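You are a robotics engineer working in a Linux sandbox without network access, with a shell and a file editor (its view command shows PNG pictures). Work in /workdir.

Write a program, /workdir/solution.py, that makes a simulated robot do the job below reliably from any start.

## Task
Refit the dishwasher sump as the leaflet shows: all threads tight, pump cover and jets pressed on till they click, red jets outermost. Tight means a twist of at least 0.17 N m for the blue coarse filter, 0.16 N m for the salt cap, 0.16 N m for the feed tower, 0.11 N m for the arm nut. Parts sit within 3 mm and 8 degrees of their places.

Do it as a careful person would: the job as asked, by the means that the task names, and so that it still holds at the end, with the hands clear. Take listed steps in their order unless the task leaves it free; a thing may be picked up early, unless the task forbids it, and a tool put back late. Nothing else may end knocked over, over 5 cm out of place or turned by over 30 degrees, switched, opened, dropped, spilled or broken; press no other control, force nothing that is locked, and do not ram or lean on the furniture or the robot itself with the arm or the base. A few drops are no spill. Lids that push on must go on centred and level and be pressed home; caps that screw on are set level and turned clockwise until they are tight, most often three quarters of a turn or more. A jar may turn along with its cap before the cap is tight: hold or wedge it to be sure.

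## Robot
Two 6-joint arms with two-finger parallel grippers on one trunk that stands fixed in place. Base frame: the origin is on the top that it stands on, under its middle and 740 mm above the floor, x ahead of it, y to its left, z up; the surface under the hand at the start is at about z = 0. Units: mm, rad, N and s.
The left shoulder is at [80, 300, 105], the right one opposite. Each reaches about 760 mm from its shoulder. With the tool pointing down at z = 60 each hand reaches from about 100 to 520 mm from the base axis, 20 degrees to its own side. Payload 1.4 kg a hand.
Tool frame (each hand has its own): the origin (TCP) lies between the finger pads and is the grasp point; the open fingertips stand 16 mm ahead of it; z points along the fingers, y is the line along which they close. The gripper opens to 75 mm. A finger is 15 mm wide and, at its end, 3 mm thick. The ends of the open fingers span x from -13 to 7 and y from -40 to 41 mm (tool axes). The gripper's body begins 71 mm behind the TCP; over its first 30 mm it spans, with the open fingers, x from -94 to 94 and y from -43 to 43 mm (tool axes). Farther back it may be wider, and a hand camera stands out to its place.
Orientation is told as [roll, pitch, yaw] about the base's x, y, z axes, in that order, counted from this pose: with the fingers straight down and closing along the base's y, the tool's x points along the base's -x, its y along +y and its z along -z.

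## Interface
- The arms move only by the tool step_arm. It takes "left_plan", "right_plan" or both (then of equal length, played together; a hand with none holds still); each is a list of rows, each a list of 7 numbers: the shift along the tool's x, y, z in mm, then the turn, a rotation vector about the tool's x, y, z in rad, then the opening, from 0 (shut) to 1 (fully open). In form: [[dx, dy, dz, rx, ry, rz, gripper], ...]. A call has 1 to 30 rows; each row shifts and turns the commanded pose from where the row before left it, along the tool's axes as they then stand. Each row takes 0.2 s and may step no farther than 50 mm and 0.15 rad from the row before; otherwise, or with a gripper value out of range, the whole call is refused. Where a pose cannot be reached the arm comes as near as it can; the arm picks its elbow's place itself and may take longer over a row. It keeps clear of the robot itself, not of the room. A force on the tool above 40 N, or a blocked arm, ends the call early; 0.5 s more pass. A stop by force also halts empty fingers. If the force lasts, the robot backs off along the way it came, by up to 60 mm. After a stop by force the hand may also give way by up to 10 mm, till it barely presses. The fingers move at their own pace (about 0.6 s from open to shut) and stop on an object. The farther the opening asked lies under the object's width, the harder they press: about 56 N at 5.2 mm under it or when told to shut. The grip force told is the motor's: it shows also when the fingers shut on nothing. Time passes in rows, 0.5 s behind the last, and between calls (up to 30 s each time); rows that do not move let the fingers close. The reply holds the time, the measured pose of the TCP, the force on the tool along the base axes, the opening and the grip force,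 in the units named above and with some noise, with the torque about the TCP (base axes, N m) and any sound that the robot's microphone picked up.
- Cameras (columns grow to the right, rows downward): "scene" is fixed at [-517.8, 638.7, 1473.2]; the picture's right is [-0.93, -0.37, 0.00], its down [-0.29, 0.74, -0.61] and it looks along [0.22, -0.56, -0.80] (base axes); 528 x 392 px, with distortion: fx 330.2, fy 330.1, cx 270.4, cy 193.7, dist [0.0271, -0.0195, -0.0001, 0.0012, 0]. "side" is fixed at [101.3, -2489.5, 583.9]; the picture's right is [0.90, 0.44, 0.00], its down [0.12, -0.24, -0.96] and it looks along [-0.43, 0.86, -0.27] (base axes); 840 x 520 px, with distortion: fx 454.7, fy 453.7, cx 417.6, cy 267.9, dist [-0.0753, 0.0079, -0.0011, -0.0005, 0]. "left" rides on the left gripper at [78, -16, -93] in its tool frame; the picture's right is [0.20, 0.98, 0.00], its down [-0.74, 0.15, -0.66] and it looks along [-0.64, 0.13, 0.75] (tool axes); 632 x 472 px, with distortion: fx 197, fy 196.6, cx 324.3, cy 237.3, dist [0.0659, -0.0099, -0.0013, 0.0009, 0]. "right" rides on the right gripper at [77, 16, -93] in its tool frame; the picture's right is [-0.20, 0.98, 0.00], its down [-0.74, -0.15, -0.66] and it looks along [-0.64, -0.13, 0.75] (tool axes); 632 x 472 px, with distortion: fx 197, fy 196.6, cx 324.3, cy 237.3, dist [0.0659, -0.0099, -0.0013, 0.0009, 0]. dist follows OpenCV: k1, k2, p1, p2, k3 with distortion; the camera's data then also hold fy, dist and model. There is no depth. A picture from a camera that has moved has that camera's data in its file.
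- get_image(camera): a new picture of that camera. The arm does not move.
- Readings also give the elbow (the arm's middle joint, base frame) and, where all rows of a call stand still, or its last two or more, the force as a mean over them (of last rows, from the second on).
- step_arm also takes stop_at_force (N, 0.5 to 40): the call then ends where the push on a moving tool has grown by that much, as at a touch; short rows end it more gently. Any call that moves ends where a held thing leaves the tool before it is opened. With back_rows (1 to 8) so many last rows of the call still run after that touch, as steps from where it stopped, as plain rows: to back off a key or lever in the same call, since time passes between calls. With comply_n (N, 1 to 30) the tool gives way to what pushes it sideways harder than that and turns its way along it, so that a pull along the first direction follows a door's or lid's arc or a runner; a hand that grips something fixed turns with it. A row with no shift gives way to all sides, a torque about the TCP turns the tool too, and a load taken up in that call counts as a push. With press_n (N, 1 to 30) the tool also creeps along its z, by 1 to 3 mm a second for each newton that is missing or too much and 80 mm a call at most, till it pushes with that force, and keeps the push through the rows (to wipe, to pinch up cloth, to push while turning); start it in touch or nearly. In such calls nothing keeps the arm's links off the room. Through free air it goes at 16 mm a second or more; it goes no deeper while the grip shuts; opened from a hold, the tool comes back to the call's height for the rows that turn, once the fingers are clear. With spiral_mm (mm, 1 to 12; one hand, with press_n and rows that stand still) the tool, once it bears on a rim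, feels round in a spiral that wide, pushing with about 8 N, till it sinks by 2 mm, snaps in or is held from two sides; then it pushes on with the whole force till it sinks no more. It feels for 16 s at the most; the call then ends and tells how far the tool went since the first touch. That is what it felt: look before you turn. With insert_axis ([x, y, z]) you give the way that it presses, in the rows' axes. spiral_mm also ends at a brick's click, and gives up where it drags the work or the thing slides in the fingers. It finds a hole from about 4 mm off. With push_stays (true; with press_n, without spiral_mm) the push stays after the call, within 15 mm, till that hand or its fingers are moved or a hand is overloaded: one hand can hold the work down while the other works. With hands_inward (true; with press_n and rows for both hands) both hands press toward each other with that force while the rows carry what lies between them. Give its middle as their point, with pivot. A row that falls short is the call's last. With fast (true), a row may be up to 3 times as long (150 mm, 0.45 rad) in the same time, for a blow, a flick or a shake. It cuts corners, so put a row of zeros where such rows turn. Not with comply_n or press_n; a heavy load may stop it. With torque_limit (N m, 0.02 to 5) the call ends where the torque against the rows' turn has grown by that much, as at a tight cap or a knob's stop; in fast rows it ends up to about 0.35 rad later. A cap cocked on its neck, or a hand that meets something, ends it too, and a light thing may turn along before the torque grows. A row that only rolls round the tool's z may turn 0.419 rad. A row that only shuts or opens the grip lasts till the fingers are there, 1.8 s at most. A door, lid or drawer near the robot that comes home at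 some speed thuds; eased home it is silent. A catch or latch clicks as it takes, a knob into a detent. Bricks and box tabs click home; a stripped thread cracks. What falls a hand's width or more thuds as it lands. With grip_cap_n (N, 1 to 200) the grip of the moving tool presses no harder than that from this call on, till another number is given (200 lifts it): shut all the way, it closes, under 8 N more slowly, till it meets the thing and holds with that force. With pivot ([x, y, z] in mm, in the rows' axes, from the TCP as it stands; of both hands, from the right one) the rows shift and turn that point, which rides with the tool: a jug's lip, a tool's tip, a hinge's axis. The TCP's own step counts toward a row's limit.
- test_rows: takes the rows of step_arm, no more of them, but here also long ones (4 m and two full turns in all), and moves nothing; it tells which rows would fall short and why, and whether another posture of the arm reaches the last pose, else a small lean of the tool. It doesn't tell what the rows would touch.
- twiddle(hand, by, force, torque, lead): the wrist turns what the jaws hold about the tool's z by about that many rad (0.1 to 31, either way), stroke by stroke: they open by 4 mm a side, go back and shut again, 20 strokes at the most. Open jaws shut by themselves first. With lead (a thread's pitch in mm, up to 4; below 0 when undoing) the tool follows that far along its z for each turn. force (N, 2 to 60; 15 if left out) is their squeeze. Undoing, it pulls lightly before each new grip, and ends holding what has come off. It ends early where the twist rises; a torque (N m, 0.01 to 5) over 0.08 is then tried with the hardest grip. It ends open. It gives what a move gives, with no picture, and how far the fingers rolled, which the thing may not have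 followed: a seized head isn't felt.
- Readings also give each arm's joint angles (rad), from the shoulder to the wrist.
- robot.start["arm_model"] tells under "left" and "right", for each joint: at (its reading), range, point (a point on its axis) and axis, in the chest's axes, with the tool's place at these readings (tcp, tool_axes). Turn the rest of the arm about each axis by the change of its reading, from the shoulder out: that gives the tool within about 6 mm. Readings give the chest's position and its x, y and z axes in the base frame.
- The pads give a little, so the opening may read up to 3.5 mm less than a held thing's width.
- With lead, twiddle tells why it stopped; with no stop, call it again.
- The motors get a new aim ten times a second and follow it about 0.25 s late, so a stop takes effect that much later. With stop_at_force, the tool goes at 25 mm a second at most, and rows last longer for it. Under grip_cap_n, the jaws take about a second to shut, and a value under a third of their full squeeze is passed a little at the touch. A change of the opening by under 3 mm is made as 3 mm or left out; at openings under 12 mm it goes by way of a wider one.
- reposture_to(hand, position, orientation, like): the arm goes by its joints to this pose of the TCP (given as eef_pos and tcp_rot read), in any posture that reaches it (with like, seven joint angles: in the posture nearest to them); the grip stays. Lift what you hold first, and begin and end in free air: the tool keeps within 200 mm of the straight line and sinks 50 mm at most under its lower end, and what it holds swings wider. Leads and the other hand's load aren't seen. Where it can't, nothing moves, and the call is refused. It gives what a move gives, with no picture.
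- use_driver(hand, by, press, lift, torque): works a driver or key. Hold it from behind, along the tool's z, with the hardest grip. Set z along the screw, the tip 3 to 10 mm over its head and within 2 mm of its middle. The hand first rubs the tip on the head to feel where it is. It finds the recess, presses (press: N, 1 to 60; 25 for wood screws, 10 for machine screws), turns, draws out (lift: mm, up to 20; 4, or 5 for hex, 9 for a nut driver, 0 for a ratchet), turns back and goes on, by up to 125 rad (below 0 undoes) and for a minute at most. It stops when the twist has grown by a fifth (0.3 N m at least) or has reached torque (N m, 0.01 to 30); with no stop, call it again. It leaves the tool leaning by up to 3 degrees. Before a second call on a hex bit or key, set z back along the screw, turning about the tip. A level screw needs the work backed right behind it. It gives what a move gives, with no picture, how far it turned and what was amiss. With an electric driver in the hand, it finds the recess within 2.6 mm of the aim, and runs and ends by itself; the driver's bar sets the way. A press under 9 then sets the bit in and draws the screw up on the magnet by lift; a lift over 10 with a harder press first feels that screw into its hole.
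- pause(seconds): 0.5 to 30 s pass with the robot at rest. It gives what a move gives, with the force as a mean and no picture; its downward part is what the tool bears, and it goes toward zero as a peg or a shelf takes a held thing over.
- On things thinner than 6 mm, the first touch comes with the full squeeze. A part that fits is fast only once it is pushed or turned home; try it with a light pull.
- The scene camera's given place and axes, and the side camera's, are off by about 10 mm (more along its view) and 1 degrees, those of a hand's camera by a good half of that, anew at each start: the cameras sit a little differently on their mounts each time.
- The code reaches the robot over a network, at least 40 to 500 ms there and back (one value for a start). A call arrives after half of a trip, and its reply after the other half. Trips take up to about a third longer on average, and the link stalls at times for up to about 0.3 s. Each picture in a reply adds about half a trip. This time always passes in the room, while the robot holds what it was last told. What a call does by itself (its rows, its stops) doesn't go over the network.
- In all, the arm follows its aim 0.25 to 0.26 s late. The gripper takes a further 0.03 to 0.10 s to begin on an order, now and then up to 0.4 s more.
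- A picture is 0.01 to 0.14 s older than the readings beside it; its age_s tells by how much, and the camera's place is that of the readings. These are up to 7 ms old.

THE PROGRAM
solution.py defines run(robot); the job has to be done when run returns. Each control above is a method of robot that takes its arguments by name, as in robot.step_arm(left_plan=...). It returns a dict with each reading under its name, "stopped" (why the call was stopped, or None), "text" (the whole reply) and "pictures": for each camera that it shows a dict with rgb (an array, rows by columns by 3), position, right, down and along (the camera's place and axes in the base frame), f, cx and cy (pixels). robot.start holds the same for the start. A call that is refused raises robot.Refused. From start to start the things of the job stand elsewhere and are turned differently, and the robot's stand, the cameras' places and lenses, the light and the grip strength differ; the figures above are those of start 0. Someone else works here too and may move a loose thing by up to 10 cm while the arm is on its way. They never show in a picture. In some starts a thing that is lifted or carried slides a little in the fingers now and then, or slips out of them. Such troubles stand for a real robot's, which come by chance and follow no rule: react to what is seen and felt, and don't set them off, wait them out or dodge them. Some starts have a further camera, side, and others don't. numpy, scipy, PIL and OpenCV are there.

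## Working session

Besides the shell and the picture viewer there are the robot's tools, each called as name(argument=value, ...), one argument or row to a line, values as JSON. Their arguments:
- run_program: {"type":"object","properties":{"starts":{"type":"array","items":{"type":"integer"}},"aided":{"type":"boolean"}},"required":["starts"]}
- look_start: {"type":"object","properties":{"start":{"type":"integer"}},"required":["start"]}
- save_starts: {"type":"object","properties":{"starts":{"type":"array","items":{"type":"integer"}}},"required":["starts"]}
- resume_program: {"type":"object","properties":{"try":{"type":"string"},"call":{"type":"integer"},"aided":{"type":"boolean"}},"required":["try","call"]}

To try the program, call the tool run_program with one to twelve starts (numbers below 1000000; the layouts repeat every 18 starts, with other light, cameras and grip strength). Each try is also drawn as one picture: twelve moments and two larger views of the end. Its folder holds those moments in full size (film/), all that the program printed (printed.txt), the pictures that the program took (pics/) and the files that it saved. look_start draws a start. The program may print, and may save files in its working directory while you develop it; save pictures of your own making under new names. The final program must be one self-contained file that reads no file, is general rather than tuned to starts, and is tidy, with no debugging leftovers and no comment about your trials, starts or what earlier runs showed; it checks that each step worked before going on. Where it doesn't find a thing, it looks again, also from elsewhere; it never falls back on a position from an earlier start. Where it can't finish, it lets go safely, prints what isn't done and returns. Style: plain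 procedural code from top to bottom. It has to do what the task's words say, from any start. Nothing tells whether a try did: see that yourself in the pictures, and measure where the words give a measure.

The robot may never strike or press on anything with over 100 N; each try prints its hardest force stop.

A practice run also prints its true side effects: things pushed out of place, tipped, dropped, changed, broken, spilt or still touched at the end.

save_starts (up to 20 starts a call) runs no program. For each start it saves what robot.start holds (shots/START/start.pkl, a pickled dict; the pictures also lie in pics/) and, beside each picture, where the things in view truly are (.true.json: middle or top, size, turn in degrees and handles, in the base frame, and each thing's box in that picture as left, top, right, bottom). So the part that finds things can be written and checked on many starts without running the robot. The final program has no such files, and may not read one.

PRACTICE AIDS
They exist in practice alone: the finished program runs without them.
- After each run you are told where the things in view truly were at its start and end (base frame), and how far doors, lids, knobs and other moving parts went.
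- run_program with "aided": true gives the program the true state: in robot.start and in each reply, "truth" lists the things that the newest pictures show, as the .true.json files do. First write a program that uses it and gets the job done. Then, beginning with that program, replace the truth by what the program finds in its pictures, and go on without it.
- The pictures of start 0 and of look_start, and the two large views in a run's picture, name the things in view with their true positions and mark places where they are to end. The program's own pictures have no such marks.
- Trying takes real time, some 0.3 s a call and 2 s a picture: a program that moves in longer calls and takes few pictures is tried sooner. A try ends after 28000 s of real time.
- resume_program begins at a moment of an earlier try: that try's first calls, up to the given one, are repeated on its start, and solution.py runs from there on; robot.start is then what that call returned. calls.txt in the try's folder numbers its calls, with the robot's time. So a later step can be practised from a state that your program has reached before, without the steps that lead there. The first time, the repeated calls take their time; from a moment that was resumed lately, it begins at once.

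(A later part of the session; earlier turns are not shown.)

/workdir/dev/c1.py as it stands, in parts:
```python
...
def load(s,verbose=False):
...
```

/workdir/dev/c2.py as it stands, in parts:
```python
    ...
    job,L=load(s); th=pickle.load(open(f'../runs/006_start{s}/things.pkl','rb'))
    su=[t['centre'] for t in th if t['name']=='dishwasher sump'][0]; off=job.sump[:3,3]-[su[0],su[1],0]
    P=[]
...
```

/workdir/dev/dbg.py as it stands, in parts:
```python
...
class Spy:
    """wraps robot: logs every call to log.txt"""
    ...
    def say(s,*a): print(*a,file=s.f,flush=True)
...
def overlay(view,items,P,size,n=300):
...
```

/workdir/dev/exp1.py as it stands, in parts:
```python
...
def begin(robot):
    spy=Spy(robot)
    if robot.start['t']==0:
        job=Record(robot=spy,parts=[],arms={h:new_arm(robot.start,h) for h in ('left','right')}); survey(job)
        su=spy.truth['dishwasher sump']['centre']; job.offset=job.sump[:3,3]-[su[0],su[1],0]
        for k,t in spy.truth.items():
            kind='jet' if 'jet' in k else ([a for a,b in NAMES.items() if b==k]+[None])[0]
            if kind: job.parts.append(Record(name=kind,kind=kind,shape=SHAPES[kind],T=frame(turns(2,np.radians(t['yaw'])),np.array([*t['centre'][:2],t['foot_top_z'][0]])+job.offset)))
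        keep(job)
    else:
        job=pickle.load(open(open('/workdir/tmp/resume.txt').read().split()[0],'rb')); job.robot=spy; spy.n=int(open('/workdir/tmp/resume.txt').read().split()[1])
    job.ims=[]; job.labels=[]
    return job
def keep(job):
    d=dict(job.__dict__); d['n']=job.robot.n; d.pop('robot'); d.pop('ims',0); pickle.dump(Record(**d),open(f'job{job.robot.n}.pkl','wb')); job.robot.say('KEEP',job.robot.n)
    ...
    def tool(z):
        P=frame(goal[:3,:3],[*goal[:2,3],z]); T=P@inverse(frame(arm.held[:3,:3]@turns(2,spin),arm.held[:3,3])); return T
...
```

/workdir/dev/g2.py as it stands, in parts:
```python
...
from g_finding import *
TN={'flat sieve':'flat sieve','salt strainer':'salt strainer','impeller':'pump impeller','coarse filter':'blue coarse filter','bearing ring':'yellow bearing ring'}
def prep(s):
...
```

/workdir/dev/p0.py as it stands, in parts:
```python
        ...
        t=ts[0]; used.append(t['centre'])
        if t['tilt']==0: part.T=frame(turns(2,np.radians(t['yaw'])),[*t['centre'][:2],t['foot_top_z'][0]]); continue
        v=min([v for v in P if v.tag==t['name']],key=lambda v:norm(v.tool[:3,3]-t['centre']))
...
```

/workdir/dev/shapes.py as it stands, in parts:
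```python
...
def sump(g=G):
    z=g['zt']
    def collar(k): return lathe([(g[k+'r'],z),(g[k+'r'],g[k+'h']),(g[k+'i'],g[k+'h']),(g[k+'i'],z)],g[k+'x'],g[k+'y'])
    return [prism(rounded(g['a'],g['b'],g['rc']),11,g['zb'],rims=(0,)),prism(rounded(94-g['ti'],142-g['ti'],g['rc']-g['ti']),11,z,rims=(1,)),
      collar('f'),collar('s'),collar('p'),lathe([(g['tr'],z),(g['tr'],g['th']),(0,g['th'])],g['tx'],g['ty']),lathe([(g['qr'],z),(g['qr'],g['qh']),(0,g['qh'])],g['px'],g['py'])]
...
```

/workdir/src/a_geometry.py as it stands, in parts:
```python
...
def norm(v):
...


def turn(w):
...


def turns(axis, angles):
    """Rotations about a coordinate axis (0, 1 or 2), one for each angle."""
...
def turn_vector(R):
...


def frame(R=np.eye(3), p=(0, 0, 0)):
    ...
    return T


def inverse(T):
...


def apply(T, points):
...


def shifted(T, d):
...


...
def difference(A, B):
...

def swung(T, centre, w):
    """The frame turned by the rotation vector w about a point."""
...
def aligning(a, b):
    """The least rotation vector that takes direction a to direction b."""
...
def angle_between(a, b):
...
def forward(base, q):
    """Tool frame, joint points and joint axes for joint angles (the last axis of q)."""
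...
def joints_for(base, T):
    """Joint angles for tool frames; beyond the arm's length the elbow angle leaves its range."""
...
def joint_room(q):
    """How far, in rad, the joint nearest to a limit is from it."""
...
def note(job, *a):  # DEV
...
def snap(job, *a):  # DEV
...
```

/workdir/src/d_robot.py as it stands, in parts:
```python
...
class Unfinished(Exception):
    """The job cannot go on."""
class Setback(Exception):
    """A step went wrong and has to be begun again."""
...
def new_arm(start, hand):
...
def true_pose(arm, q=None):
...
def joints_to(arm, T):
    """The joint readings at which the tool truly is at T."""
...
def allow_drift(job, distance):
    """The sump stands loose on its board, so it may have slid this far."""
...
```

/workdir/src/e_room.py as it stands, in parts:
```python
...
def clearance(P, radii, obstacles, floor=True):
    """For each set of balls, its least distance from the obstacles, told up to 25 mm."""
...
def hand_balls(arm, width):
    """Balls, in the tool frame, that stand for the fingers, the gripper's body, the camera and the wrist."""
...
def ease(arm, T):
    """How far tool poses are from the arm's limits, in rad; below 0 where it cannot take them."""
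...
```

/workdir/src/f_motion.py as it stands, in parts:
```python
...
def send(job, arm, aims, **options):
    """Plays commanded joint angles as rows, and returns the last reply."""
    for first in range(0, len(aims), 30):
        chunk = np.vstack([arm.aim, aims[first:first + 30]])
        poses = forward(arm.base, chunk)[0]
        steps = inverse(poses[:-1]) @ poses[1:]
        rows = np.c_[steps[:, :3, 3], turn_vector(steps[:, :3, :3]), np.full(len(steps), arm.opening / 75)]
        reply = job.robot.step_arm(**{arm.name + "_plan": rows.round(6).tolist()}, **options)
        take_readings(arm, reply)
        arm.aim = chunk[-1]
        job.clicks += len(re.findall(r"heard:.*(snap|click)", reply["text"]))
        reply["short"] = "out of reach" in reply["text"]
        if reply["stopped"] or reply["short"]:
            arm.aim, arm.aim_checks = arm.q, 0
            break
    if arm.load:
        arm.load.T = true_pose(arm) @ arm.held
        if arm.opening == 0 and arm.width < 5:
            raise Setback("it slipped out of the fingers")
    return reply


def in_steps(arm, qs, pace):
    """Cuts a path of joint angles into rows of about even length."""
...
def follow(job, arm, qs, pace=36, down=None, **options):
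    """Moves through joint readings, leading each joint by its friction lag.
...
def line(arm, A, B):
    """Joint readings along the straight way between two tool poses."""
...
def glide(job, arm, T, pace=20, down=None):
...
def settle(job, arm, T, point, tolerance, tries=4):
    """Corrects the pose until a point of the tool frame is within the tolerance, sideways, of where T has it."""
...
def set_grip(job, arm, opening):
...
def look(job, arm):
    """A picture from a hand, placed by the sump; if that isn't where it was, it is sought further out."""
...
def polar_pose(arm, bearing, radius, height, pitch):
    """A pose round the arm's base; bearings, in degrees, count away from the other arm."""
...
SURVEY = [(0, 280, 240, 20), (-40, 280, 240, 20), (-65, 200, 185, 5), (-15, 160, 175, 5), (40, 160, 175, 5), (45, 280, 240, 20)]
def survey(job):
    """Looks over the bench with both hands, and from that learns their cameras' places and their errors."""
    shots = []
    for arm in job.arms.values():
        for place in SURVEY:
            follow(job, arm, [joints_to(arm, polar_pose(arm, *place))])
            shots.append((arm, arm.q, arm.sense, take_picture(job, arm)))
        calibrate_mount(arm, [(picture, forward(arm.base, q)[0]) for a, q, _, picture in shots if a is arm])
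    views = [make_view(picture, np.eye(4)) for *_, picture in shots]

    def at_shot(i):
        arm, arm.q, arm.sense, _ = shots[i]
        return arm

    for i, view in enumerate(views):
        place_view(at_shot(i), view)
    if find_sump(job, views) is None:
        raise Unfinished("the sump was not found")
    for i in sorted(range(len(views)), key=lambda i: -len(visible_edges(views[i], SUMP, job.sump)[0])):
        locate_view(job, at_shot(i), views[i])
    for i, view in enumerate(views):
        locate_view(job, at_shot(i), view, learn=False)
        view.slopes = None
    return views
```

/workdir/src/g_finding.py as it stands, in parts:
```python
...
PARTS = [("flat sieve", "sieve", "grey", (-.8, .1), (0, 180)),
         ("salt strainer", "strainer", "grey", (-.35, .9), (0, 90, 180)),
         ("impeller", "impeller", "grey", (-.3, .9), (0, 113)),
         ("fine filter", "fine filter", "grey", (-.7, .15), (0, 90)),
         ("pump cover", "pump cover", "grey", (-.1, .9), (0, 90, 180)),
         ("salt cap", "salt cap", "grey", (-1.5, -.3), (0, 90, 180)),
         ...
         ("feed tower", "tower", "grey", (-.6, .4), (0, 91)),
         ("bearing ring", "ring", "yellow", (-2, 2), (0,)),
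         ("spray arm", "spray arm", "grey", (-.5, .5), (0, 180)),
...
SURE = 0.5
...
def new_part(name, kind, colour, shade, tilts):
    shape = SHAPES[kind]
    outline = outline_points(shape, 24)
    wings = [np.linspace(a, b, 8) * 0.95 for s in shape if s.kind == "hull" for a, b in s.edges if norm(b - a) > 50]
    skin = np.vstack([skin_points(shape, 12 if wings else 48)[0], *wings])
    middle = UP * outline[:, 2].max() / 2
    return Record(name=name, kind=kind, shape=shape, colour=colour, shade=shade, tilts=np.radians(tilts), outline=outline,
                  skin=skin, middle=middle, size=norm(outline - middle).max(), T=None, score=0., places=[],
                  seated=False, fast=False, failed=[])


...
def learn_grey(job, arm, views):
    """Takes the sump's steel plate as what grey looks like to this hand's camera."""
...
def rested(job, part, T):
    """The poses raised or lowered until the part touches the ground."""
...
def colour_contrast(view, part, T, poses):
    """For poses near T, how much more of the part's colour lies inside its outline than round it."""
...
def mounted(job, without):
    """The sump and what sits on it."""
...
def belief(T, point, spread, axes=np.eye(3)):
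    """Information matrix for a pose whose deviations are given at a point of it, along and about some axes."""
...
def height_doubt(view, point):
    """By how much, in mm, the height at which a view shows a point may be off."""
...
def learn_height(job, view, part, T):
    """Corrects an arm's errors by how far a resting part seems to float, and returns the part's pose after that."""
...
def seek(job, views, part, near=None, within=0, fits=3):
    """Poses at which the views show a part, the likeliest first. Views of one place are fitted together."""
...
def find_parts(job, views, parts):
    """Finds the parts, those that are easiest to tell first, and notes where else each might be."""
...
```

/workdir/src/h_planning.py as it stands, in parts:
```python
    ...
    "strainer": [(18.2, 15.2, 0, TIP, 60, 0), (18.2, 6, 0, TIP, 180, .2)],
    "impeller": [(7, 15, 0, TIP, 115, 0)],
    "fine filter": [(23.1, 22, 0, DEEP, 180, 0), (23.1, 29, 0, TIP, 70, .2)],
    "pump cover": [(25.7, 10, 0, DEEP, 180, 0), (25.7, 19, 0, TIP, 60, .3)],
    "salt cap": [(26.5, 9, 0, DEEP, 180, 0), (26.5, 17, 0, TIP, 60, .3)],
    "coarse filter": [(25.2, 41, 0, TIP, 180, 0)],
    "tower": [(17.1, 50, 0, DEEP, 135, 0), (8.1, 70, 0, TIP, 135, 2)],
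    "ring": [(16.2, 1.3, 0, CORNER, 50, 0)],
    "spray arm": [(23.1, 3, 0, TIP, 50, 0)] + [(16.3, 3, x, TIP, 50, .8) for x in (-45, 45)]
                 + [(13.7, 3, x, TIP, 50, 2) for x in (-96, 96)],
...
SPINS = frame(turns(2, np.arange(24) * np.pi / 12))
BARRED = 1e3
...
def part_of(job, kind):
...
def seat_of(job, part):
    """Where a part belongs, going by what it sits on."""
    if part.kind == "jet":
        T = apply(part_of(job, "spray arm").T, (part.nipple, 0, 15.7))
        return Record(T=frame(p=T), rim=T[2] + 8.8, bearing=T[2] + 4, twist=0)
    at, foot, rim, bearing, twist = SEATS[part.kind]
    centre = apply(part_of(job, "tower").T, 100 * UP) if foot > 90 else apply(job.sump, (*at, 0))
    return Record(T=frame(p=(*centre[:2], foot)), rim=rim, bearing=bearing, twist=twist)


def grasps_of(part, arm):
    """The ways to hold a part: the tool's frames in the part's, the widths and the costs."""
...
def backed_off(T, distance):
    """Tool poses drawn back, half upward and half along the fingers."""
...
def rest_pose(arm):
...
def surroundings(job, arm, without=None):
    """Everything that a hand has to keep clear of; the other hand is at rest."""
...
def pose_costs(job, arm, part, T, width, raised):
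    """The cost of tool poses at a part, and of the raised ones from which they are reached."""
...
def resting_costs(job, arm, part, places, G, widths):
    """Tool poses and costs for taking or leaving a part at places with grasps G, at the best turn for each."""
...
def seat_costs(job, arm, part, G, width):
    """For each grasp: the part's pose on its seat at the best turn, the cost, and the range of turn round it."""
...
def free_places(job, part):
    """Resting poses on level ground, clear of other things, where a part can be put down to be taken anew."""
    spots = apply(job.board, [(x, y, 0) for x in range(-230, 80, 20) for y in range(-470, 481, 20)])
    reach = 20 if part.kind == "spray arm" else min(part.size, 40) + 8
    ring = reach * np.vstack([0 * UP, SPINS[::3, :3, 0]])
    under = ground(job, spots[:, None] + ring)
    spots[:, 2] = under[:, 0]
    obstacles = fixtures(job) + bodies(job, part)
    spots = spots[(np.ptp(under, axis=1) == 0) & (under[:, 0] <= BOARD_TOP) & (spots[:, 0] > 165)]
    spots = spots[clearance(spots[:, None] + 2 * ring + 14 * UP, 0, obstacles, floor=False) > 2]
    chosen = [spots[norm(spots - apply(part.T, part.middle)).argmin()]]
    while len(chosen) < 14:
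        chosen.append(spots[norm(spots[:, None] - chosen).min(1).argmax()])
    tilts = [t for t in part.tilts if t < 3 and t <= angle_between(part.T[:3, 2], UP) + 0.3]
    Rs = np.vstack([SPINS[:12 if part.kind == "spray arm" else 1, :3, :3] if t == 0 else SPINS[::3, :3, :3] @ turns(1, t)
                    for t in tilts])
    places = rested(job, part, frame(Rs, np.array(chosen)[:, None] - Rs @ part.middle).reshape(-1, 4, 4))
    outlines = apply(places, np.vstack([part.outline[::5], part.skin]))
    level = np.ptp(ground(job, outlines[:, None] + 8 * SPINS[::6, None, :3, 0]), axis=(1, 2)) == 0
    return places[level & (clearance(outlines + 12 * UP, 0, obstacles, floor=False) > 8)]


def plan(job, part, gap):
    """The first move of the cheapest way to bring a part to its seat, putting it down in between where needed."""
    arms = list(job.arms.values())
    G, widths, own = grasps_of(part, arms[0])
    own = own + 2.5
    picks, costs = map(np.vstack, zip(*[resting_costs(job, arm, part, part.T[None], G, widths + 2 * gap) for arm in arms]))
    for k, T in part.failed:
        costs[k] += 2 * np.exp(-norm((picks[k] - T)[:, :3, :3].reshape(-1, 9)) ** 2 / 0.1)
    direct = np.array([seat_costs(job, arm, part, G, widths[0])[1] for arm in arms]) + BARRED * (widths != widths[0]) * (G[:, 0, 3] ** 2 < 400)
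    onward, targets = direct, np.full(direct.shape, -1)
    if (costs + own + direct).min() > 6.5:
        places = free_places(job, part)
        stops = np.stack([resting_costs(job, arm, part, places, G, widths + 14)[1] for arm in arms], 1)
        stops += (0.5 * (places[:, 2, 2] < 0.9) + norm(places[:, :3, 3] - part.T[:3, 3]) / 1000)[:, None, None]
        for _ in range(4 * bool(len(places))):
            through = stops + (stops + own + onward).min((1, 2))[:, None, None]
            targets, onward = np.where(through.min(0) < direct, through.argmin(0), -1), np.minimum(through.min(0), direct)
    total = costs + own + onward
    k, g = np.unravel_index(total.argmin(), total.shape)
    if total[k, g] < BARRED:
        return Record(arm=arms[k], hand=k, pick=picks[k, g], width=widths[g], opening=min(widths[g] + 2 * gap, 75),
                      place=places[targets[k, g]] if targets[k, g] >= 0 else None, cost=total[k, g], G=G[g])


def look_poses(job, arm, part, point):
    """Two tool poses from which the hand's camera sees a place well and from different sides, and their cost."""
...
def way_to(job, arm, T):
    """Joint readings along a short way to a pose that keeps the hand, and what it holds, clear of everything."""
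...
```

```bash
cd /workdir; python - <<'E'
def sub(f,a,b):
    s=open('src/'+f).read(); assert a in s,(f,a); open('src/'+f,'w').write(s.replace(a,b,1))
sub('h_planning.py',' + BARRED * (widths != widths[0]) * (G[:, 0, 3] ** 2 < 400)','')
sub('h_planning.py','''        return Record(T=frame(p=T), rim''','''        return Record(T=frame(p=T), rim''')
sub('f_motion.py','''        if reply["stopped"] or reply["short"]:
            arm.aim, arm.aim_checks = arm.q, 0
            break
''','''        if "on the row's line" in reply["text"]:
            along = in_steps(arm, chunk, 2)
            arm.aim = along[norm(along - arm.q).argmin()]
        elif reply["stopped"] or reply["short"]:
            arm.aim, arm.aim_checks = arm.q, 0
        if reply["stopped"] or reply["short"]:
            break
''')
E
cat > src/i_handling.py <<'E'
from h_planning import *

# ---------------------------------------------------------------- looking closely


def travel(job, arm, T):
    """Takes a hand through free air to a pose, once the other is at rest."""
    for other in job.arms.values():
        if other is not arm and norm(other.q - joints_to(other, rest_pose(other))) > 0.3:
            follow(job, other, way_to(job, other, rest_pose(other)))
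    for _ in range(2):
        reply = follow(job, arm, way_to(job, arm, T))
        if norm(difference(true_pose(arm), T)[:3]) < 25 and not reply["stopped"]:
            return
    raise Setback("the hand did not get through")


def views_of(job, part, point):
    """Two close views of a place, by the hand that sees it best."""
    offers = [(arm, *look_poses(job, arm, part, point)) for arm in job.arms.values()]
    arm, poses, _ = min(offers, key=lambda o: o[2] + 0.5 * (norm(o[0].q - joints_to(o[0], rest_pose(o[0]))) < 0.3))
    arm.opening, views = 75, []
    for T in poses:
        travel(job, arm, T)
        views.append(look(job, arm))
    return views


def overview(job):
    views = []
    for arm in job.arms.values():
        arm.opening = 75
        for place in SURVEY:
            travel(job, arm, polar_pose(arm, *place))
            views.append(look(job, arm))
            views[-1].slopes = None
    return views


def inspect(job, part):
    """Finds a part's pose from close by. Where it isn't, the search widens, up to the whole bench."""
    for least in (0.42, 0.36, 0.3):
        places, tried = [] if part.T is None else [apply(part.T, part.middle)], []
        places += part.places
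        while places and len(tried) < 4:
            point = places.pop(0)
            if any(norm(point - p) < 25 for p in tried):
                continue
            tried.append(point)
            views = views_of(job, part, point)
            if views and norm((point - seat_of(job, part).T[:3, 3])[:2]) < 40 and see_on_seat(job, part, views):
                return
            found = seek(job, views, part, point, 50, 12) if views else []
            note(job, "  inspect", point, views and views[0].arm.name, [(f.score, apply(f.T, part.middle), np.degrees(angle_between(f.T[:3, 2], UP))) for f in found[:4]])
            for view in views: snap(job, view, part, found[0].T if found else frame(p=point), "inspect %.2f" % (found[0].score if found else 0))  # DEV
            if found and found[0].score > least:
                part.T, part.score = learn_height(job, views[0], part, found[0].T), max(found[0].score, SURE + 0.01)
                return
            around = seek(job, views, part, point, 170) if views else []
            places = [apply(f.T, part.middle) for f in around[:1] if f.score > 0.3] + places
        find_parts(job, overview(job), [part])
    raise Unfinished("the " + part.name + " was not found")


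def see_again(job, part, view, slack):
    """Corrects the pose of a part that has been seen, and makes sure that it is still there."""
    tilt = 0.015 if part.T[2, 2] > 0.998 else 0.05
    spread = [slack, slack, 1 + min(height_doubt(view, part.T[:3, 3]), slack), tilt, tilt, 0.06]
    found = max((fit([view], part.shape, part.T, belief(part.T, part.middle, spread), mounted(job, part), shift, (5, 3))
                 for shift in (0, int(3 * slack))), key=lambda f: f.score)
    contrast = colour_contrast(view, part, found.T, found.T)
    note(job, "  again", difference(found.T, part.T)[:3], found.score, found.count, contrast)
    snap(job, view, part, found.T, "again %.2f" % found.score)
    if found.count > 15 and (found.score < 0.33 or contrast < 0.1 and part.colour != "grey"):
        raise Setback("it is no longer where it was")
    part.T = found.T


def see_load(job, arm, view):
    """Finds how the part lies in the fingers: it can slide along the pads and pivot between them."""
    part, T = arm.load, view.tool @ arm.held
    pinch, found = apply(inverse(arm.held), 8 * UP), None
    for slack, angle in [(1, 0), (2, 0), (2, .2), (2, -.2), (2, .45), (2, -.45), (2, .7), (2, -.7)]:
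        T0 = swung(T, apply(T, pinch), angle * view.tool[:3, 1])
        prior = belief(T0, pinch, [2.5 * slack, 1.2, 2.5 * slack, .035, .06 * slack, .035], view.tool[:3, :3])
        other = fit([view], part.shape, T0, prior, mounted(job, part), 12 * (slack - 1), (6, 3))
        if found is None or other.score > found.score + 0.04:
            found = other
        if found.score > 0.6:
            break
    note(job, "  load", difference(inverse(view.tool) @ found.T, arm.held) * (1, 1, 1, 57.3, 57.3, 57.3), found.score, found.count, "y", (inverse(view.tool) @ found.T)[1, 3])
    snap(job, view, part, found.T, "load %.2f" % found.score)
    if found.score > 0.3:
        part.T, arm.held = found.T, inverse(view.tool) @ found.T


def see_support(job, part, view):
    """Corrects the pose of the tower or the spray arm, for a part that goes on it."""
    if seat_of(job, part).T[2, 3] < 90:
        return
    under = part_of(job, "spray arm" if part.kind == "jet" else "tower")
    others = mounted(job, under) + [(part.shape, part.T)] * (not part.seated)
    found = max((fit([view], under.shape, under.T, [.8, .8, .6, .008, .008, swing], others, reaches=reaches)
                 for swing, reaches in ((.02, (3,)), (.15, (16, 8, 4)))[:1 + (part.kind == "jet")]), key=lambda f: f.score)
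    note(job, "  support", difference(found.T, under.T) * (1, 1, 1, 57.3, 57.3, 57.3), found.score, found.count)
    if found.score > 0.4:
        move_seated(job, under, found.T)


def move_seated(job, part, T):
    """Notes a new pose of a part on the sump; the jets go along with the spray arm."""
    for jet in job.parts:
        if jet.kind == "jet" and jet.seated and part.kind == "spray arm":
            jet.T = T @ inverse(part.T) @ jet.T
    part.T = T


def skew(job, part):
    """The angle by which the spray arm is off the sump's long axis."""
    x, y, _ = job.sump[:3, :3].T @ part.T[:3, 0]
    return np.arctan2(y, x) % np.pi - np.pi / 2


def see_on_seat(job, part, views):
    """Tells whether a part is seen at its seat, and notes whether it sits there centred, level and low enough."""
    see_support(job, part, views[0])
    seat, others = seat_of(job, part), mounted(job, part)
    last = seat.T if part.T is None else part.T
    upright = turn(aligning(last[:3, 2], UP)) @ last[:3, :3]
    swing = .15 if part.kind == "spray arm" else .01
    snug = max((fit(views, part.shape, frame(upright, (*seat.T[:2, 3], z)), [.6, .6, 3, .015, .015, swing], others, reaches=(5, 3))
                for z in {seat.T[2, 3], seat.bearing, np.clip(last[2, 3], seat.T[2, 3], seat.rim)}), key=lambda f: f.score)
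    free = max((fit(views, part.shape, T, belief(T, part.middle, [5, 5, 5, .2, .2, swing]), others, reaches=(10, 5, 3), seed=seed)
                for T in (snug.T, last) for seed in range(2)), key=lambda f: f.score)
    found = snug if snug.score > free.score - 0.08 else free
    miss, tilt = found.T[:3, 3] - seat.T[:3, 3], angle_between(found.T[:3, 2], UP)
    note(job, "  on seat", "snug", snug.T[:3, 3] - seat.T[:3, 3], snug.score, "free", free.T[:3, 3] - seat.T[:3, 3], np.degrees(angle_between(free.T[:3, 2], UP)), free.score, snug.count)
    snap(job, views[0], part, found.T, "seat %.2f" % found.score)
    part.seated = found.score > 0.4 and norm(miss[:2]) < 2.5 and tilt < 0.1 and found.T[2, 3] < seat.bearing + 2.5
    if found.score > 0.4:
        move_seated(job, part, found.T)
        part.score = 1.
    return found.score > 0.4


# ---------------------------------------------------------------- taking and putting down


def grip(job, arm, part, T, width, opening, above):
    """Closes a hand on a part, aiming anew by a look from above and by one from right at it."""
    G, arm.opening = inverse(part.T) @ T, opening
    travel(job, arm, above)
    see_again(job, part, look(job, arm), 1.5 if part.seated else 6)
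    glide(job, arm, part.T @ G, 12)
    if not part.seated:
        see_again(job, part, look(job, arm), 2.5)
    settle(job, arm, part.T @ G, 8 * UP, 1.5, 3)
    miss = apply(inverse(true_pose(arm)), apply(part.T @ G, 8 * UP)) - 8 * UP
    if norm(miss) > 7:
        raise Setback("the hand did not get down to it")
    set_grip(job, arm, 0)
    note(job, "  grip", arm.name, "miss", miss, "width", arm.width, width, "F", arm.force)
    if not -5.8 < arm.width - width < 2.5:
        set_grip(job, arm, opening)
        raise Setback("the fingers did not close on it as they should")
    arm.load, arm.held = part, shifted(inverse(G), miss * (1, 0, 1))


def pick(job, part, move):
    arm, seat = move.arm, seat_of(job, part)
    part.failed.append((move.hand, move.pick))
    grip(job, arm, part, move.pick, move.width, move.opening, backed_off(move.pick, 40))
    part.failed.pop()
    job.origin, T = part.T, true_pose(arm)
    rise = max(14, seat.rim + 10 - part.T[2, 3]) if norm((part.T - seat.T)[:2, 3]) < 15 else 14
    follow(job, arm, line(arm, T, shifted(T, rise * UP)) + [joints_to(arm, backed_off(shifted(T, (rise - 14) * UP), 40))], 14)
    see_load(job, arm, look(job, arm))


def lower(job, arm, P, least):
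    """Lowers the load, turned as P and over its place, until it is held up or its foot is at the least height."""
    goal = arm.load.T[2, 3]
    while goal > least and arm.load.T[2, 3] < goal + 2.5:
        goal = max(min(arm.load.T[2, 3], goal) - 7, least)
        glide(job, arm, shifted(P, (goal - P[2, 3]) * UP) @ inverse(arm.held), 4, down=1.5)
        note(job, "    lower", goal - P[2, 3], (arm.load.T - P)[:3, 3], "F", arm.force)


def let_go(job, arm, away):
    """Eases the push, opens, and draws the hand back to a pose that the function gives."""
    follow(job, arm, [arm.q], down=1)
    arm.load = None
    set_grip(job, arm, arm.width + 12)
    glide(job, arm, away(true_pose(arm)), 16)


def put_down(job, arm, places):
    """Sets the load down on the best of some resting poses that the hand can reach."""
    part, G = arm.load, inverse(arm.held)
    poses, costs = resting_costs(job, arm, part, places, G[None], np.array([arm.width + 9]))
    costs = costs[:, 0] + 0.5 * (places[:, 2, 2] < 0.9) + 1.5 * (np.arange(len(places)) > 0)
    if costs.min() >= BARRED:
        raise Setback("it cannot be put down as it is held")
    P = poses[costs.argmin(), 0] @ arm.held
    note(job, "  put down", P[:3, 3], np.degrees(angle_between(P[:3, 2], UP)), costs.min())
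    travel(job, arm, backed_off(P @ G, 25))
    see_load(job, arm, look(job, arm))
    glide(job, arm, shifted(P, 4 * UP) @ inverse(arm.held), 12)
    lower(job, arm, P, P[2, 3] - 17)
    let_go(job, arm, lambda T: backed_off(T, 45))
    part.T, part.places = rested(job, part, part.T), []


# ---------------------------------------------------------------- fitting


def wiggle(job, arm, P, radius):
    """Rubs the load round a small circle, so that it drops over the rim that holds it up."""
    T = shifted(P, (arm.load.T[2, 3] - P[2, 3]) * UP) @ inverse(arm.held)
    circle = np.vstack([radius * SPINS[::3, :3, 0], radius * EX, 0 * EX])
    follow(job, arm, joints_to(arm, shifted(T, circle)), 0.75 * radius, down=5)
    note(job, "    wiggle", radius, (arm.load.T - P)[:3, 3], "F", arm.force)


def insert(job, arm):
    """Puts the load on its seat. Returns its pose there in the middle of a stroke, and the range of turn round that."""
    part = arm.load
    (P,), (cost,), (span,) = seat_costs(job, arm, part, inverse(arm.held)[None], arm.width)
    if cost >= BARRED:
        raise Setback("it cannot be fitted as it is held")
    R = P[:3, :3] @ turns(2, span)
    for attempt in range(3):
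        seat = seat_of(job, part)
        T = frame(R, (*seat.T[:2, 3], seat.rim + 9)) @ inverse(arm.held)
        (glide if attempt else travel)(job, arm, T)
        view = look(job, arm)
        see_load(job, arm, view)
        see_support(job, part, view)
        seat = seat_of(job, part)
        P = frame(R, seat.T[:3, 3])
        T = shifted(P, (seat.rim + 3.5 - P[2, 3]) * UP) @ inverse(arm.held)
        if ease(arm, T) < 0:
            raise Setback("it has slid too far in the fingers")
        glide(job, arm, T)
        settle(job, arm, T, arm.held[:3, 3], 0.8, 5)
        note(job, "  hover", (part.T - P)[:3, 3], np.degrees(angle_between(part.T[:3, 2], UP)), "rim", seat.rim - P[2, 3], "bearing", seat.bearing - P[2, 3])
        for radius in (1, 2.5, 4.5, 2.5, 0):
            lower(job, arm, P, seat.bearing - 4)
            if part.T[2, 3] < min(seat.bearing + 2.5, seat.rim - 4) or not radius:
                break
            wiggle(job, arm, P, radius)
        allow_drift(job, 0.7)
        if part.T[2, 3] < min(seat.bearing + 3, (seat.rim + seat.bearing) / 2):
            return frame(R @ turns(2, -span), (*seat.T[:2, 3], seat.bearing)), span
    raise Setback("it does not go onto its seat")


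def arc(arm, P, first, last):
    """Joint readings that turn the load about its axis, from one angle to another counted from P."""
    return joints_to(arm, P @ frame(turns(2, np.linspace(first, last, int(abs(last - first) / 0.1) + 2)[1:])) @ inverse(arm.held))


def stroke(job, arm, P, span):
    """Turns the load clockwise through one stroke, in small steps once it resists; tells whether it is tight."""
    part, at = arm.load, span
    while at > 0.05 - span:
        goal = at - 0.07 if part.firm else -span
        reply = follow(job, arm, arc(arm, P, at, goal), down=4, **{} if part.firm else {"torque_limit": 0.15})
        now = turn_vector(part.T[:3, :3] @ P[:3, :3].T)[2]
        part.turned, at = part.turned + at - (now if reply["stopped"] else goal), now if reply["stopped"] else goal
        twist = arm.torque[2] + np.cross(true_pose(arm)[:3, 3] - P[:3, 3], arm.force)[2] / 1000
        note(job, "    stroke", np.degrees(part.turned), np.degrees([at, now]), "tz", twist, "F", arm.force, (part.T - P)[:3, 3], bool(reply["stopped"]))
        extra = twist - np.median(part.idle)
        part.firm = part.firm + 1 if reply["stopped"] or extra > 0.12 else 0
        if extra > 2.3 * seat_of(job, part).twist or part.firm > 9:
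            return True
        if not part.firm:
            part.idle.append(twist)
    return False


def tighten(job, arm, P, span):
    part, seat = arm.load, seat_of(job, arm.load)
    while part.turned < 36:
        P[2, 3] = max(seat.bearing - 3 * part.turned / (2 * np.pi), seat.T[2, 3])
        if stroke(job, arm, P, span):
            return
        width = arm.width
        follow(job, arm, [arm.q], down=1)
        set_grip(job, arm, width + 12)
        follow(job, arm, arc(arm, P, -span, span), 46)
        set_grip(job, arm, 0)
    raise Setback("the thread does not come up tight")


def press_home(job, arm):
    """Pushes the load down harder and harder; tells whether it has clicked."""
    part, clicks = arm.load, job.clicks
    for force in (9, 14, 19, 24, 30):
        follow(job, arm, [arm.q], down=force)
        note(job, "    press", force, (part.T - seat_of(job, part).T)[:3, 3], "F", arm.force, job.clicks - clicks)
        if job.clicks > clicks:
            return True
    return False


def leave_seated(job, arm):
    """Lets go of the load on its seat, and makes sure that it sits there."""
    part = arm.load
    let_go(job, arm, lambda T: shifted(T, 35 * UP))
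    allow_drift(job, 1.5 if seat_of(job, part).twist else 0.5)
    see_on_seat(job, part, [look(job, arm)])
    if not part.seated:
        part.fast = False
        raise Setback("it does not sit on its seat")


def bring(job, part):
    """Takes a part to its seat, or to a place from which it can be taken better."""
    inspect(job, part)
    if part.seated:
        return
    move = plan(job, part, 7) or plan(job, part, 3.5)
    if move is None:
        raise Setback("no hand can take it where it lies")
    note(job, "  plan", move.arm.name, move.cost, "lean", np.degrees(np.arctan2(move.G[0, 2], -move.G[2, 2])), move.width, "joints", joints_to(move.arm, move.pick).round(2).tolist(), move.place is not None)
    arm = move.arm
    pick(job, part, move)
    if move.place is not None:
        put_down(job, arm, np.vstack([move.place[None], free_places(job, part)]))
        return
    clicks = job.clicks
    P, span = insert(job, arm)
    part.turned, part.firm, part.idle = 0, 0, [0.06]
    if seat_of(job, part).twist:
        stroke(job, arm, P, span)
    elif part.kind in ("pump cover", "jet"):
        part.fast = job.clicks > clicks or true_pose(arm)[2, 2] < -0.65 and press_home(job, arm)
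    leave_seated(job, arm)


def take_seated(job, part):
    """Grips a part on its seat in the way that suits turning or pressing it best."""
    G, widths, own = grasps_of(part, job.arms["left"])
    offers = [(arm, *seat_costs(job, arm, part, G, widths[0])) for arm in job.arms.values()]
    costs = np.array([costs + own for _, _, costs, _ in offers])
    k, g = np.unravel_index(costs.argmin(), costs.shape)
    if costs.min() >= BARRED:
        raise Unfinished("no hand can work on the " + part.name)
    arm, P, span = offers[k][0], frame(offers[k][1][g, :3, :3], part.T[:3, 3]), offers[k][3][g]
    part.T = P @ frame(turns(2, span))
    grip(job, arm, part, part.T @ G[g], widths[g], min(widths[g] + 14, 75), shifted(part.T @ G[g], 35 * UP))
    return arm, P, span


def straighten(job, part):
    """Turns the spray arm along the sump, as the leaflet shows it and so that the sump bears the push on the jets."""
    G, widths, own = grasps_of(part, job.arms["left"])
    G, offers = G[widths == widths[0]], []
    for share in (1, 0.5):
        angles = -skew(job, part) * share * np.linspace(0, 1, 4)
        T = (part.T @ frame(turns(2, angles[:, None] + (0, np.pi))))[:, :, None] @ G
        for arm in job.arms.values():
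            costs = pose_costs(job, arm, part, T, widths[0] + 14, shifted(T, 35 * UP)).max(0) + (1 + G[:, 2, 2]) + 9 * (1 - share)
            offers.append((costs.min(), arm, T[0].reshape(-1, 4, 4)[costs.argmin()], angles[-1]))
    cost, arm, T, angle = min(offers, key=lambda o: o[0])
    if cost >= BARRED:
        raise Unfinished("no hand can turn the " + part.name)
    grip(job, arm, part, T, widths[0], widths[0] + 14, shifted(T, 35 * UP))
    before = part.T
    follow(job, arm, arc(arm, before, 0, angle), 20, down=0)
    after, part.T = part.T, before
    move_seated(job, part, after)
    leave_seated(job, arm)


def fasten(job, part):
    """Screws or presses home a part that sits on its seat."""
    seat = seat_of(job, part)
    if part.kind == "spray arm":
        part.fast = abs(skew(job, part)) < 0.07
        if not part.fast:
            straighten(job, part)
    elif seat.twist:
        arm, P, span = take_seated(job, part)
        tighten(job, arm, P, span)
        leave_seated(job, arm)
        part.fast = part.T[2, 3] < seat.T[2, 3] + 3
        part.firm = 1
    elif part.kind in ("pump cover", "jet"):
        arm = take_seated(job, part)[0]
        part.fast = press_home(job, arm)
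        leave_seated(job, arm)
        part.fast = part.fast or part.T[2, 3] < seat.T[2, 3] + 1
    else:
        part.fast = True


def recover(job):
    """Frees both hands after a setback; what they still hold is put down."""
    for arm in job.arms.values():
        part = arm.load
        if part and arm.width > 5 and not part.seated:
            try:
                seat = seat_of(job, part)
                rise = max(seat.rim + 10 - part.T[2, 3], 15) if norm((part.T - seat.T)[:2, 3]) < 15 else 15
                glide(job, arm, shifted(true_pose(arm), rise * UP), 10)
                see_load(job, arm, look(job, arm))
                put_down(job, arm, np.vstack([free_places(job, part), job.origin[None]]))
            except Setback:
                if arm.width > 5:
                    drop_gently(job, arm)
        if arm.load:
            arm.load.score, arm.load = arm.load.score * arm.load.seated, None
            set_grip(job, arm, max(arm.width + 12, 30))
        if true_pose(arm)[2, 3] < 170:
            glide(job, arm, backed_off(true_pose(arm), 35), 12)


def drop_gently(job, arm):
    """Lets go of the load just over the place that it came from, however it is held."""
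    part = arm.load
    T = true_pose(arm)
    P = rested(job, part, shifted(part.T, apply(job.origin, part.middle) - apply(part.T, part.middle)))
    follow(job, arm, way_to(job, arm, shifted(P, 25 * UP) @ inverse(arm.held)))
    lower(job, arm, P, P[2, 3] - 8)
    let_go(job, arm, lambda T: backed_off(T, 45))
E
cat > src/j_job.py <<'E'
from i_handling import *

# ---------------------------------------------------------------- the job


def install(job, part):
    note(job, "PART", part.name)
    for _ in range(14):
        try:
            if part.seated and part.fast:
                return
            (fasten if part.seated else bring)(job, part)
        except Setback as setback:
            print(part.name + ":", setback)
            note(job, "SETBACK", part.name, setback)
            recover(job)
    raise Unfinished("the " + part.name + " could not be fitted")


def refit(job):
    views = survey(job)
    for arm in job.arms.values():
        learn_grey(job, arm, views)
    find_parts(job, views, job.parts)
    del views
    job.robot.keep(job)  # DEV
    fit_all(job)


def fit_all(job):
    spray_arm, jets = part_of(job, "spray arm"), [part for part in job.parts if part.kind == "jet"]
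    for part in job.parts:
        if part.kind == "jet" and not part.seated:
            spray_arm.fast = False
            install(job, spray_arm)
            free = [x for x in NIPPLES if (abs(x) > 100) == (part.colour == "red") and x not in [j.nipple for j in jets if j.seated]]
            part.nipple = min(free, key=lambda x: apply(spray_arm.T, x * EX)[1])
        install(job, part)
        job.robot.keep(job)  # DEV
    spray_arm.fast = False
    install(job, spray_arm)


def run(robot):
    job = Record(robot=robot, arms={hand: new_arm(robot.start, hand) for hand in ("left", "right")},
                 parts=[new_part(*entry) for entry in PARTS], sump=None, board=None, drift=np.zeros((6, 6)), clicks=0, origin=None)
    job, work = robot.resumed(job, refit, fit_all)  # DEV
    try:
        work(job)
        print("The sump is refitted.")
    except (Unfinished, Setback, robot.Refused) as trouble:
        print("Stopped:", trouble)
        print("Not done:", ", ".join(part.name for part in job.parts if not (part.seated and part.fast)))
        recover(job)
    for arm in job.arms.values():
        arm.opening = 75
        follow(job, arm, way_to(job, arm, rest_pose(arm)) if job.sump is not None else [joints_to(arm, rest_pose(arm))])
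E
python - <<'E'
def sub(f,a,b):
    s=open('/workdir/src/'+f).read(); assert a in s,(f,a); open('/workdir/src/'+f,'w').write(s.replace(a,b,1))
sub('g_finding.py','seated=False, fast=False, failed=[])','seated=False, fast=False, failed=[], nipple=0., turned=0., firm=0, idle=[0.06])')
E
grep -n "heard" -r runs/01[0-3]*/log.txt | head -5
```

```text
(no output)
```

```bash
cd /workdir; grep -rn "heard\|snap" runs/*/log.txt runs/*/printed.txt runs/*/calls.txt | head -5; head -5 runs/013_start8/calls.txt; ls runs/013_start8/pics | wc -l; du -sh runs; df -h /workdir | tail -1
```

```text
runs/008_start8/log.txt:61:  ! 112 t 217.6 heard: snap
1 1.4 s step_arm
2 1.4 s get_image
3 3.5 s step_arm
4 3.5 s get_image
5 5.2 s step_arm
18
831M	runs
/dev/vda        252G  3.2G   78G   4% /
```

```bash
cd /workdir; cat > dev/harness.py <<'E'
from dbg import *
import j_job, traceback, resource
from j_job import *
TN={'impeller':'pump impeller','coarse filter':'blue coarse filter','bearing ring':'yellow bearing ring'}
def fmt(x):
    if isinstance(x,(float,np.floating)): return '%.2f'%x
    if isinstance(x,np.ndarray): return '['+' '.join('%.1f'%v for v in x.ravel())+']'
    if isinstance(x,(list,tuple)): return '('+' '.join(map(fmt,x))+')'
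    return str(x)
class Logger(Spy):
    def __init__(s,robot): Spy.__init__(s,robot); s.k=0; s.last=[]; s.t0=time.time(); s.cur='x'; os.makedirs('snaps',exist_ok=True)
    def note_truth(s,r):
        if r.get('truth'):
            s.last=r['truth']
            for t in s.last:
                if t['name']=='dishwasher sump': s.sump=t
    def note(s,*a):
        if a[0]=='PART': s.cur=a[1].replace(' ','_'); a=a+('call',s.n,'t',s.t,'wall',time.time()-s.t0,'cpu',time.process_time(),'MB',resource.getrusage(0).ru_maxrss//1024)
        s.say(*map(fmt,a))
    def snap(s,job,view,part,T,label):
        s.k+=1; im=overlay(view,[(part.shape,T)],apply(T,part.middle),max(70,3.2*min(part.size,100)),220)
        cv2.putText(im,'%d %s p%d'%(s.k,label,s.pics),(3,12),0,0.4,(0,0,0),3); cv2.putText(im,'%d %s p%d'%(s.k,label,s.pics),(3,12),0,0.4,(255,255,0),1)
        cv2.imwrite('snaps/%03d_%s.jpg'%(s.k,s.cur),im[...,::-1])
        if s.last and hasattr(s,'sump') and s.__dict__.get('sump'):
            su=s.sump; S=frame(turns(2,np.radians((su['yaw']+180)%180-90)),[*su['centre'][:2],0]); mine=apply(S@inverse(job.sump),apply(T,part.middle))
            ts=[t for t in s.last if t['name']==TN.get(part.name,part.name)]
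            if ts:
                t=min(ts,key=lambda t:norm(t['centre']-mine)); s.say('      #%d p%d %s: mine-true'%(s.k,s.pics,label),fmt(mine-t['centre']),'true',t['centre'],'tilt',t.get('tilt'),'yaw',t['yaw'],t.get('foot_top_z'))
                return
        s.say('      #%d p%d %s'%(s.k,s.pics,label))
    def keep(s,job):
        d=dict(job.__dict__); d.pop('robot'); pickle.dump(Record(**d),open(f'job{s.n}.pkl','wb')); s.say('KEEP',s.n)
    def resumed(s,job,a,b):
        if s.start['t']==0: return job,a
        f,n=open('/workdir/tmp/resume.txt').read().split(); job=pickle.load(open(f,'rb')); job.robot=s; s.n=int(n); return job,b
    def __getattr__(s,m):
        if m in ('sump',): raise AttributeError(m)
        return Spy.__getattr__(s,m)
def run(robot):
    L=Logger(robot)
    try: j_job.run(L)
    except Exception: L.say(traceback.format_exc()); print(traceback.format_exc()[-500:])
    L.note('PART','end')
E
cat > dev/dry.py <<'E'
from harness import *
import c_vision,d_robot,f_motion,g_finding,i_handling,h_planning
J=pickle.load(open('../tmp/jobs.pkl','rb'))
os.makedirs('/tmp/dry',exist_ok=True); os.chdir('/tmp/dry')
class Fake:
    class Refused(Exception): pass
    def __init__(s,job):
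        s.job=job; s.T={h:forward(a.base,a.q)[0] for h,a in job.arms.items()}; s.w={h:75 for h in s.T}; s.t=0; s.start={'t':0}; s.low=999
    def get_image(s,camera): return {'text':'','pictures':{camera:dict(rgb=np.random.randint(0,255,(472,632,3),np.uint8),f=197,cx=324,cy=237)}}
    def step_arm(s,left_plan=None,right_plan=None,**k):
        h='left' if left_plan else 'right'; rows=np.array(left_plan or right_plan); arm=s.job.arms[h]; text=''
        assert len(rows)<=30 and norm(rows[:,:3]).max()<50 and norm(rows[:,3:6]).max()<.15,rows
        for r in rows:
            s.T[h]=s.T[h]@frame(turn(r[3:6]),r[:3]); q=joints_for(arm.base,s.T[h])
            if joint_room(q)<-.02: print('   limit',q.round(2).tolist())
            b,rad=hand_balls(arm,max(r[6]*75,s.w[h])); c=clearance(apply(true_pose(arm,q),b)[None],rad,surroundings(s.job,arm,s.job.cur))[0]
            if c<-5 and not k: s.job.robot.say('   TOUCH',round(c,1))
        s.t+=.2*len(rows)+.8
        s.w[h]=rows[-1,6]*75 or s.width-1.7
        T=s.T[h]; tq=0
        if arm.load:
            P=true_pose(arm,joints_for(arm.base,T))@arm.held; seat=seat_of(s.job,arm.load)
            on=norm((P-seat.T)[:2,3])<9
            floor=(seat.T[2,3] if arm.load.seated else seat.bearing) if on else rested(s.job,arm.load,P)[2,3]
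            if on and floor-P[2,3]>18: text='heard: snap'
            T=shifted(T,UP*max(floor-P[2,3],0)); tq=.06+.5*(arm.load.turned>18)
        return {'t':s.t,'text':text,'stopped':None,h+'_eef_pos':T[:3,3],h+'_tcp_rot':Rotation.from_matrix(T[:3,:3]@np.diag([-1.,1,-1])).as_euler('xyz'),h+'_gripper_width':s.w[h],h+'_wrist_force':[0,0,0],h+'_ft_torque':[0,0,tq]}
def fakefit(views,shape,T0,spread,*a,**k): return Record(T=T0,score=.7,count=100,information=np.zeros((6,6)))
for m in (c_vision,d_robot,f_motion,g_finding,i_handling): m.fit=fakefit
i_handling.seek=lambda job,views,part,*a:[Record(T=part.T,score=.7)]
i_handling.colour_contrast=lambda *a:1
g0=i_handling.grip
def grip2(job,arm,part,T,width,*a): job.robot.r.width=width; job.cur=part; return g0(job,arm,part,T,width,*a)
i_handling.grip=grip2
s0=i_handling.see_on_seat
def sos(job,part,views):
    if part.turned>18: part.T[2,3]=seat_of(job,part).T[2,3]
    i_handling.fit=lambda views,shape,T0,spread,*a,**k:Record(T=T0,score=.7-.01*abs(T0[2,3]-part.T[2,3]),count=100)
    r=s0(job,part,views); i_handling.fit=fakefit; return r
i_handling.see_on_seat=sos
for s in map(int,sys.argv[1:]):
    job=J[s]; old=job.parts; job.parts=[new_part(*p) for p in PARTS]
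    for p,o in zip(job.parts,old): p.T=o.T; p.score=.7
    job.parts=[p for p in job.parts if p.T is not None]
    job.board=job.sump; job.drift=np.zeros((6,6)); job.clicks=0; job.cur=None
    for a in job.arms.values(): a.q=a.aim=joints_to(a,rest_pose(a)); a.load=None; a.opening=a.width=75; a.aim_checks=2
    job.robot=Logger(Fake(job)); job.robot.snap=lambda *a:0; job.robot.keep=lambda *a:0; t0=time.time()
    try: fit_all(job)
    except Unfinished as e: print('UNF',e)
    print(s,'calls',job.robot.n,'pics',job.robot.pics,'t',round(job.robot.r.t),'cpu',round(time.time()-t0),'touch',open('log.txt').read().count('TOUCH'))
E
cd dev; python dry.py 4
```

```text
flat sieve: the hand did not get down to it
flat sieve: the hand did not get down to it
flat sieve: the hand did not get down to it
flat sieve: the hand did not get down to it
flat sieve: the hand did not get down to it
flat sieve: the hand did not get down to it
flat sieve: the hand did not get down to it
flat sieve: the hand did not get down to it
flat sieve: the hand did not get down to it
flat sieve: the hand did not get down to it
flat sieve: the hand did not get down to it
flat sieve: the hand did not get down to it
flat sieve: the hand did not get down to it
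flat sieve: the hand did not get down to it
UNF the flat sieve could not be fitted
4 calls 168 pics 56 t 185 cpu 21 touch 0
```

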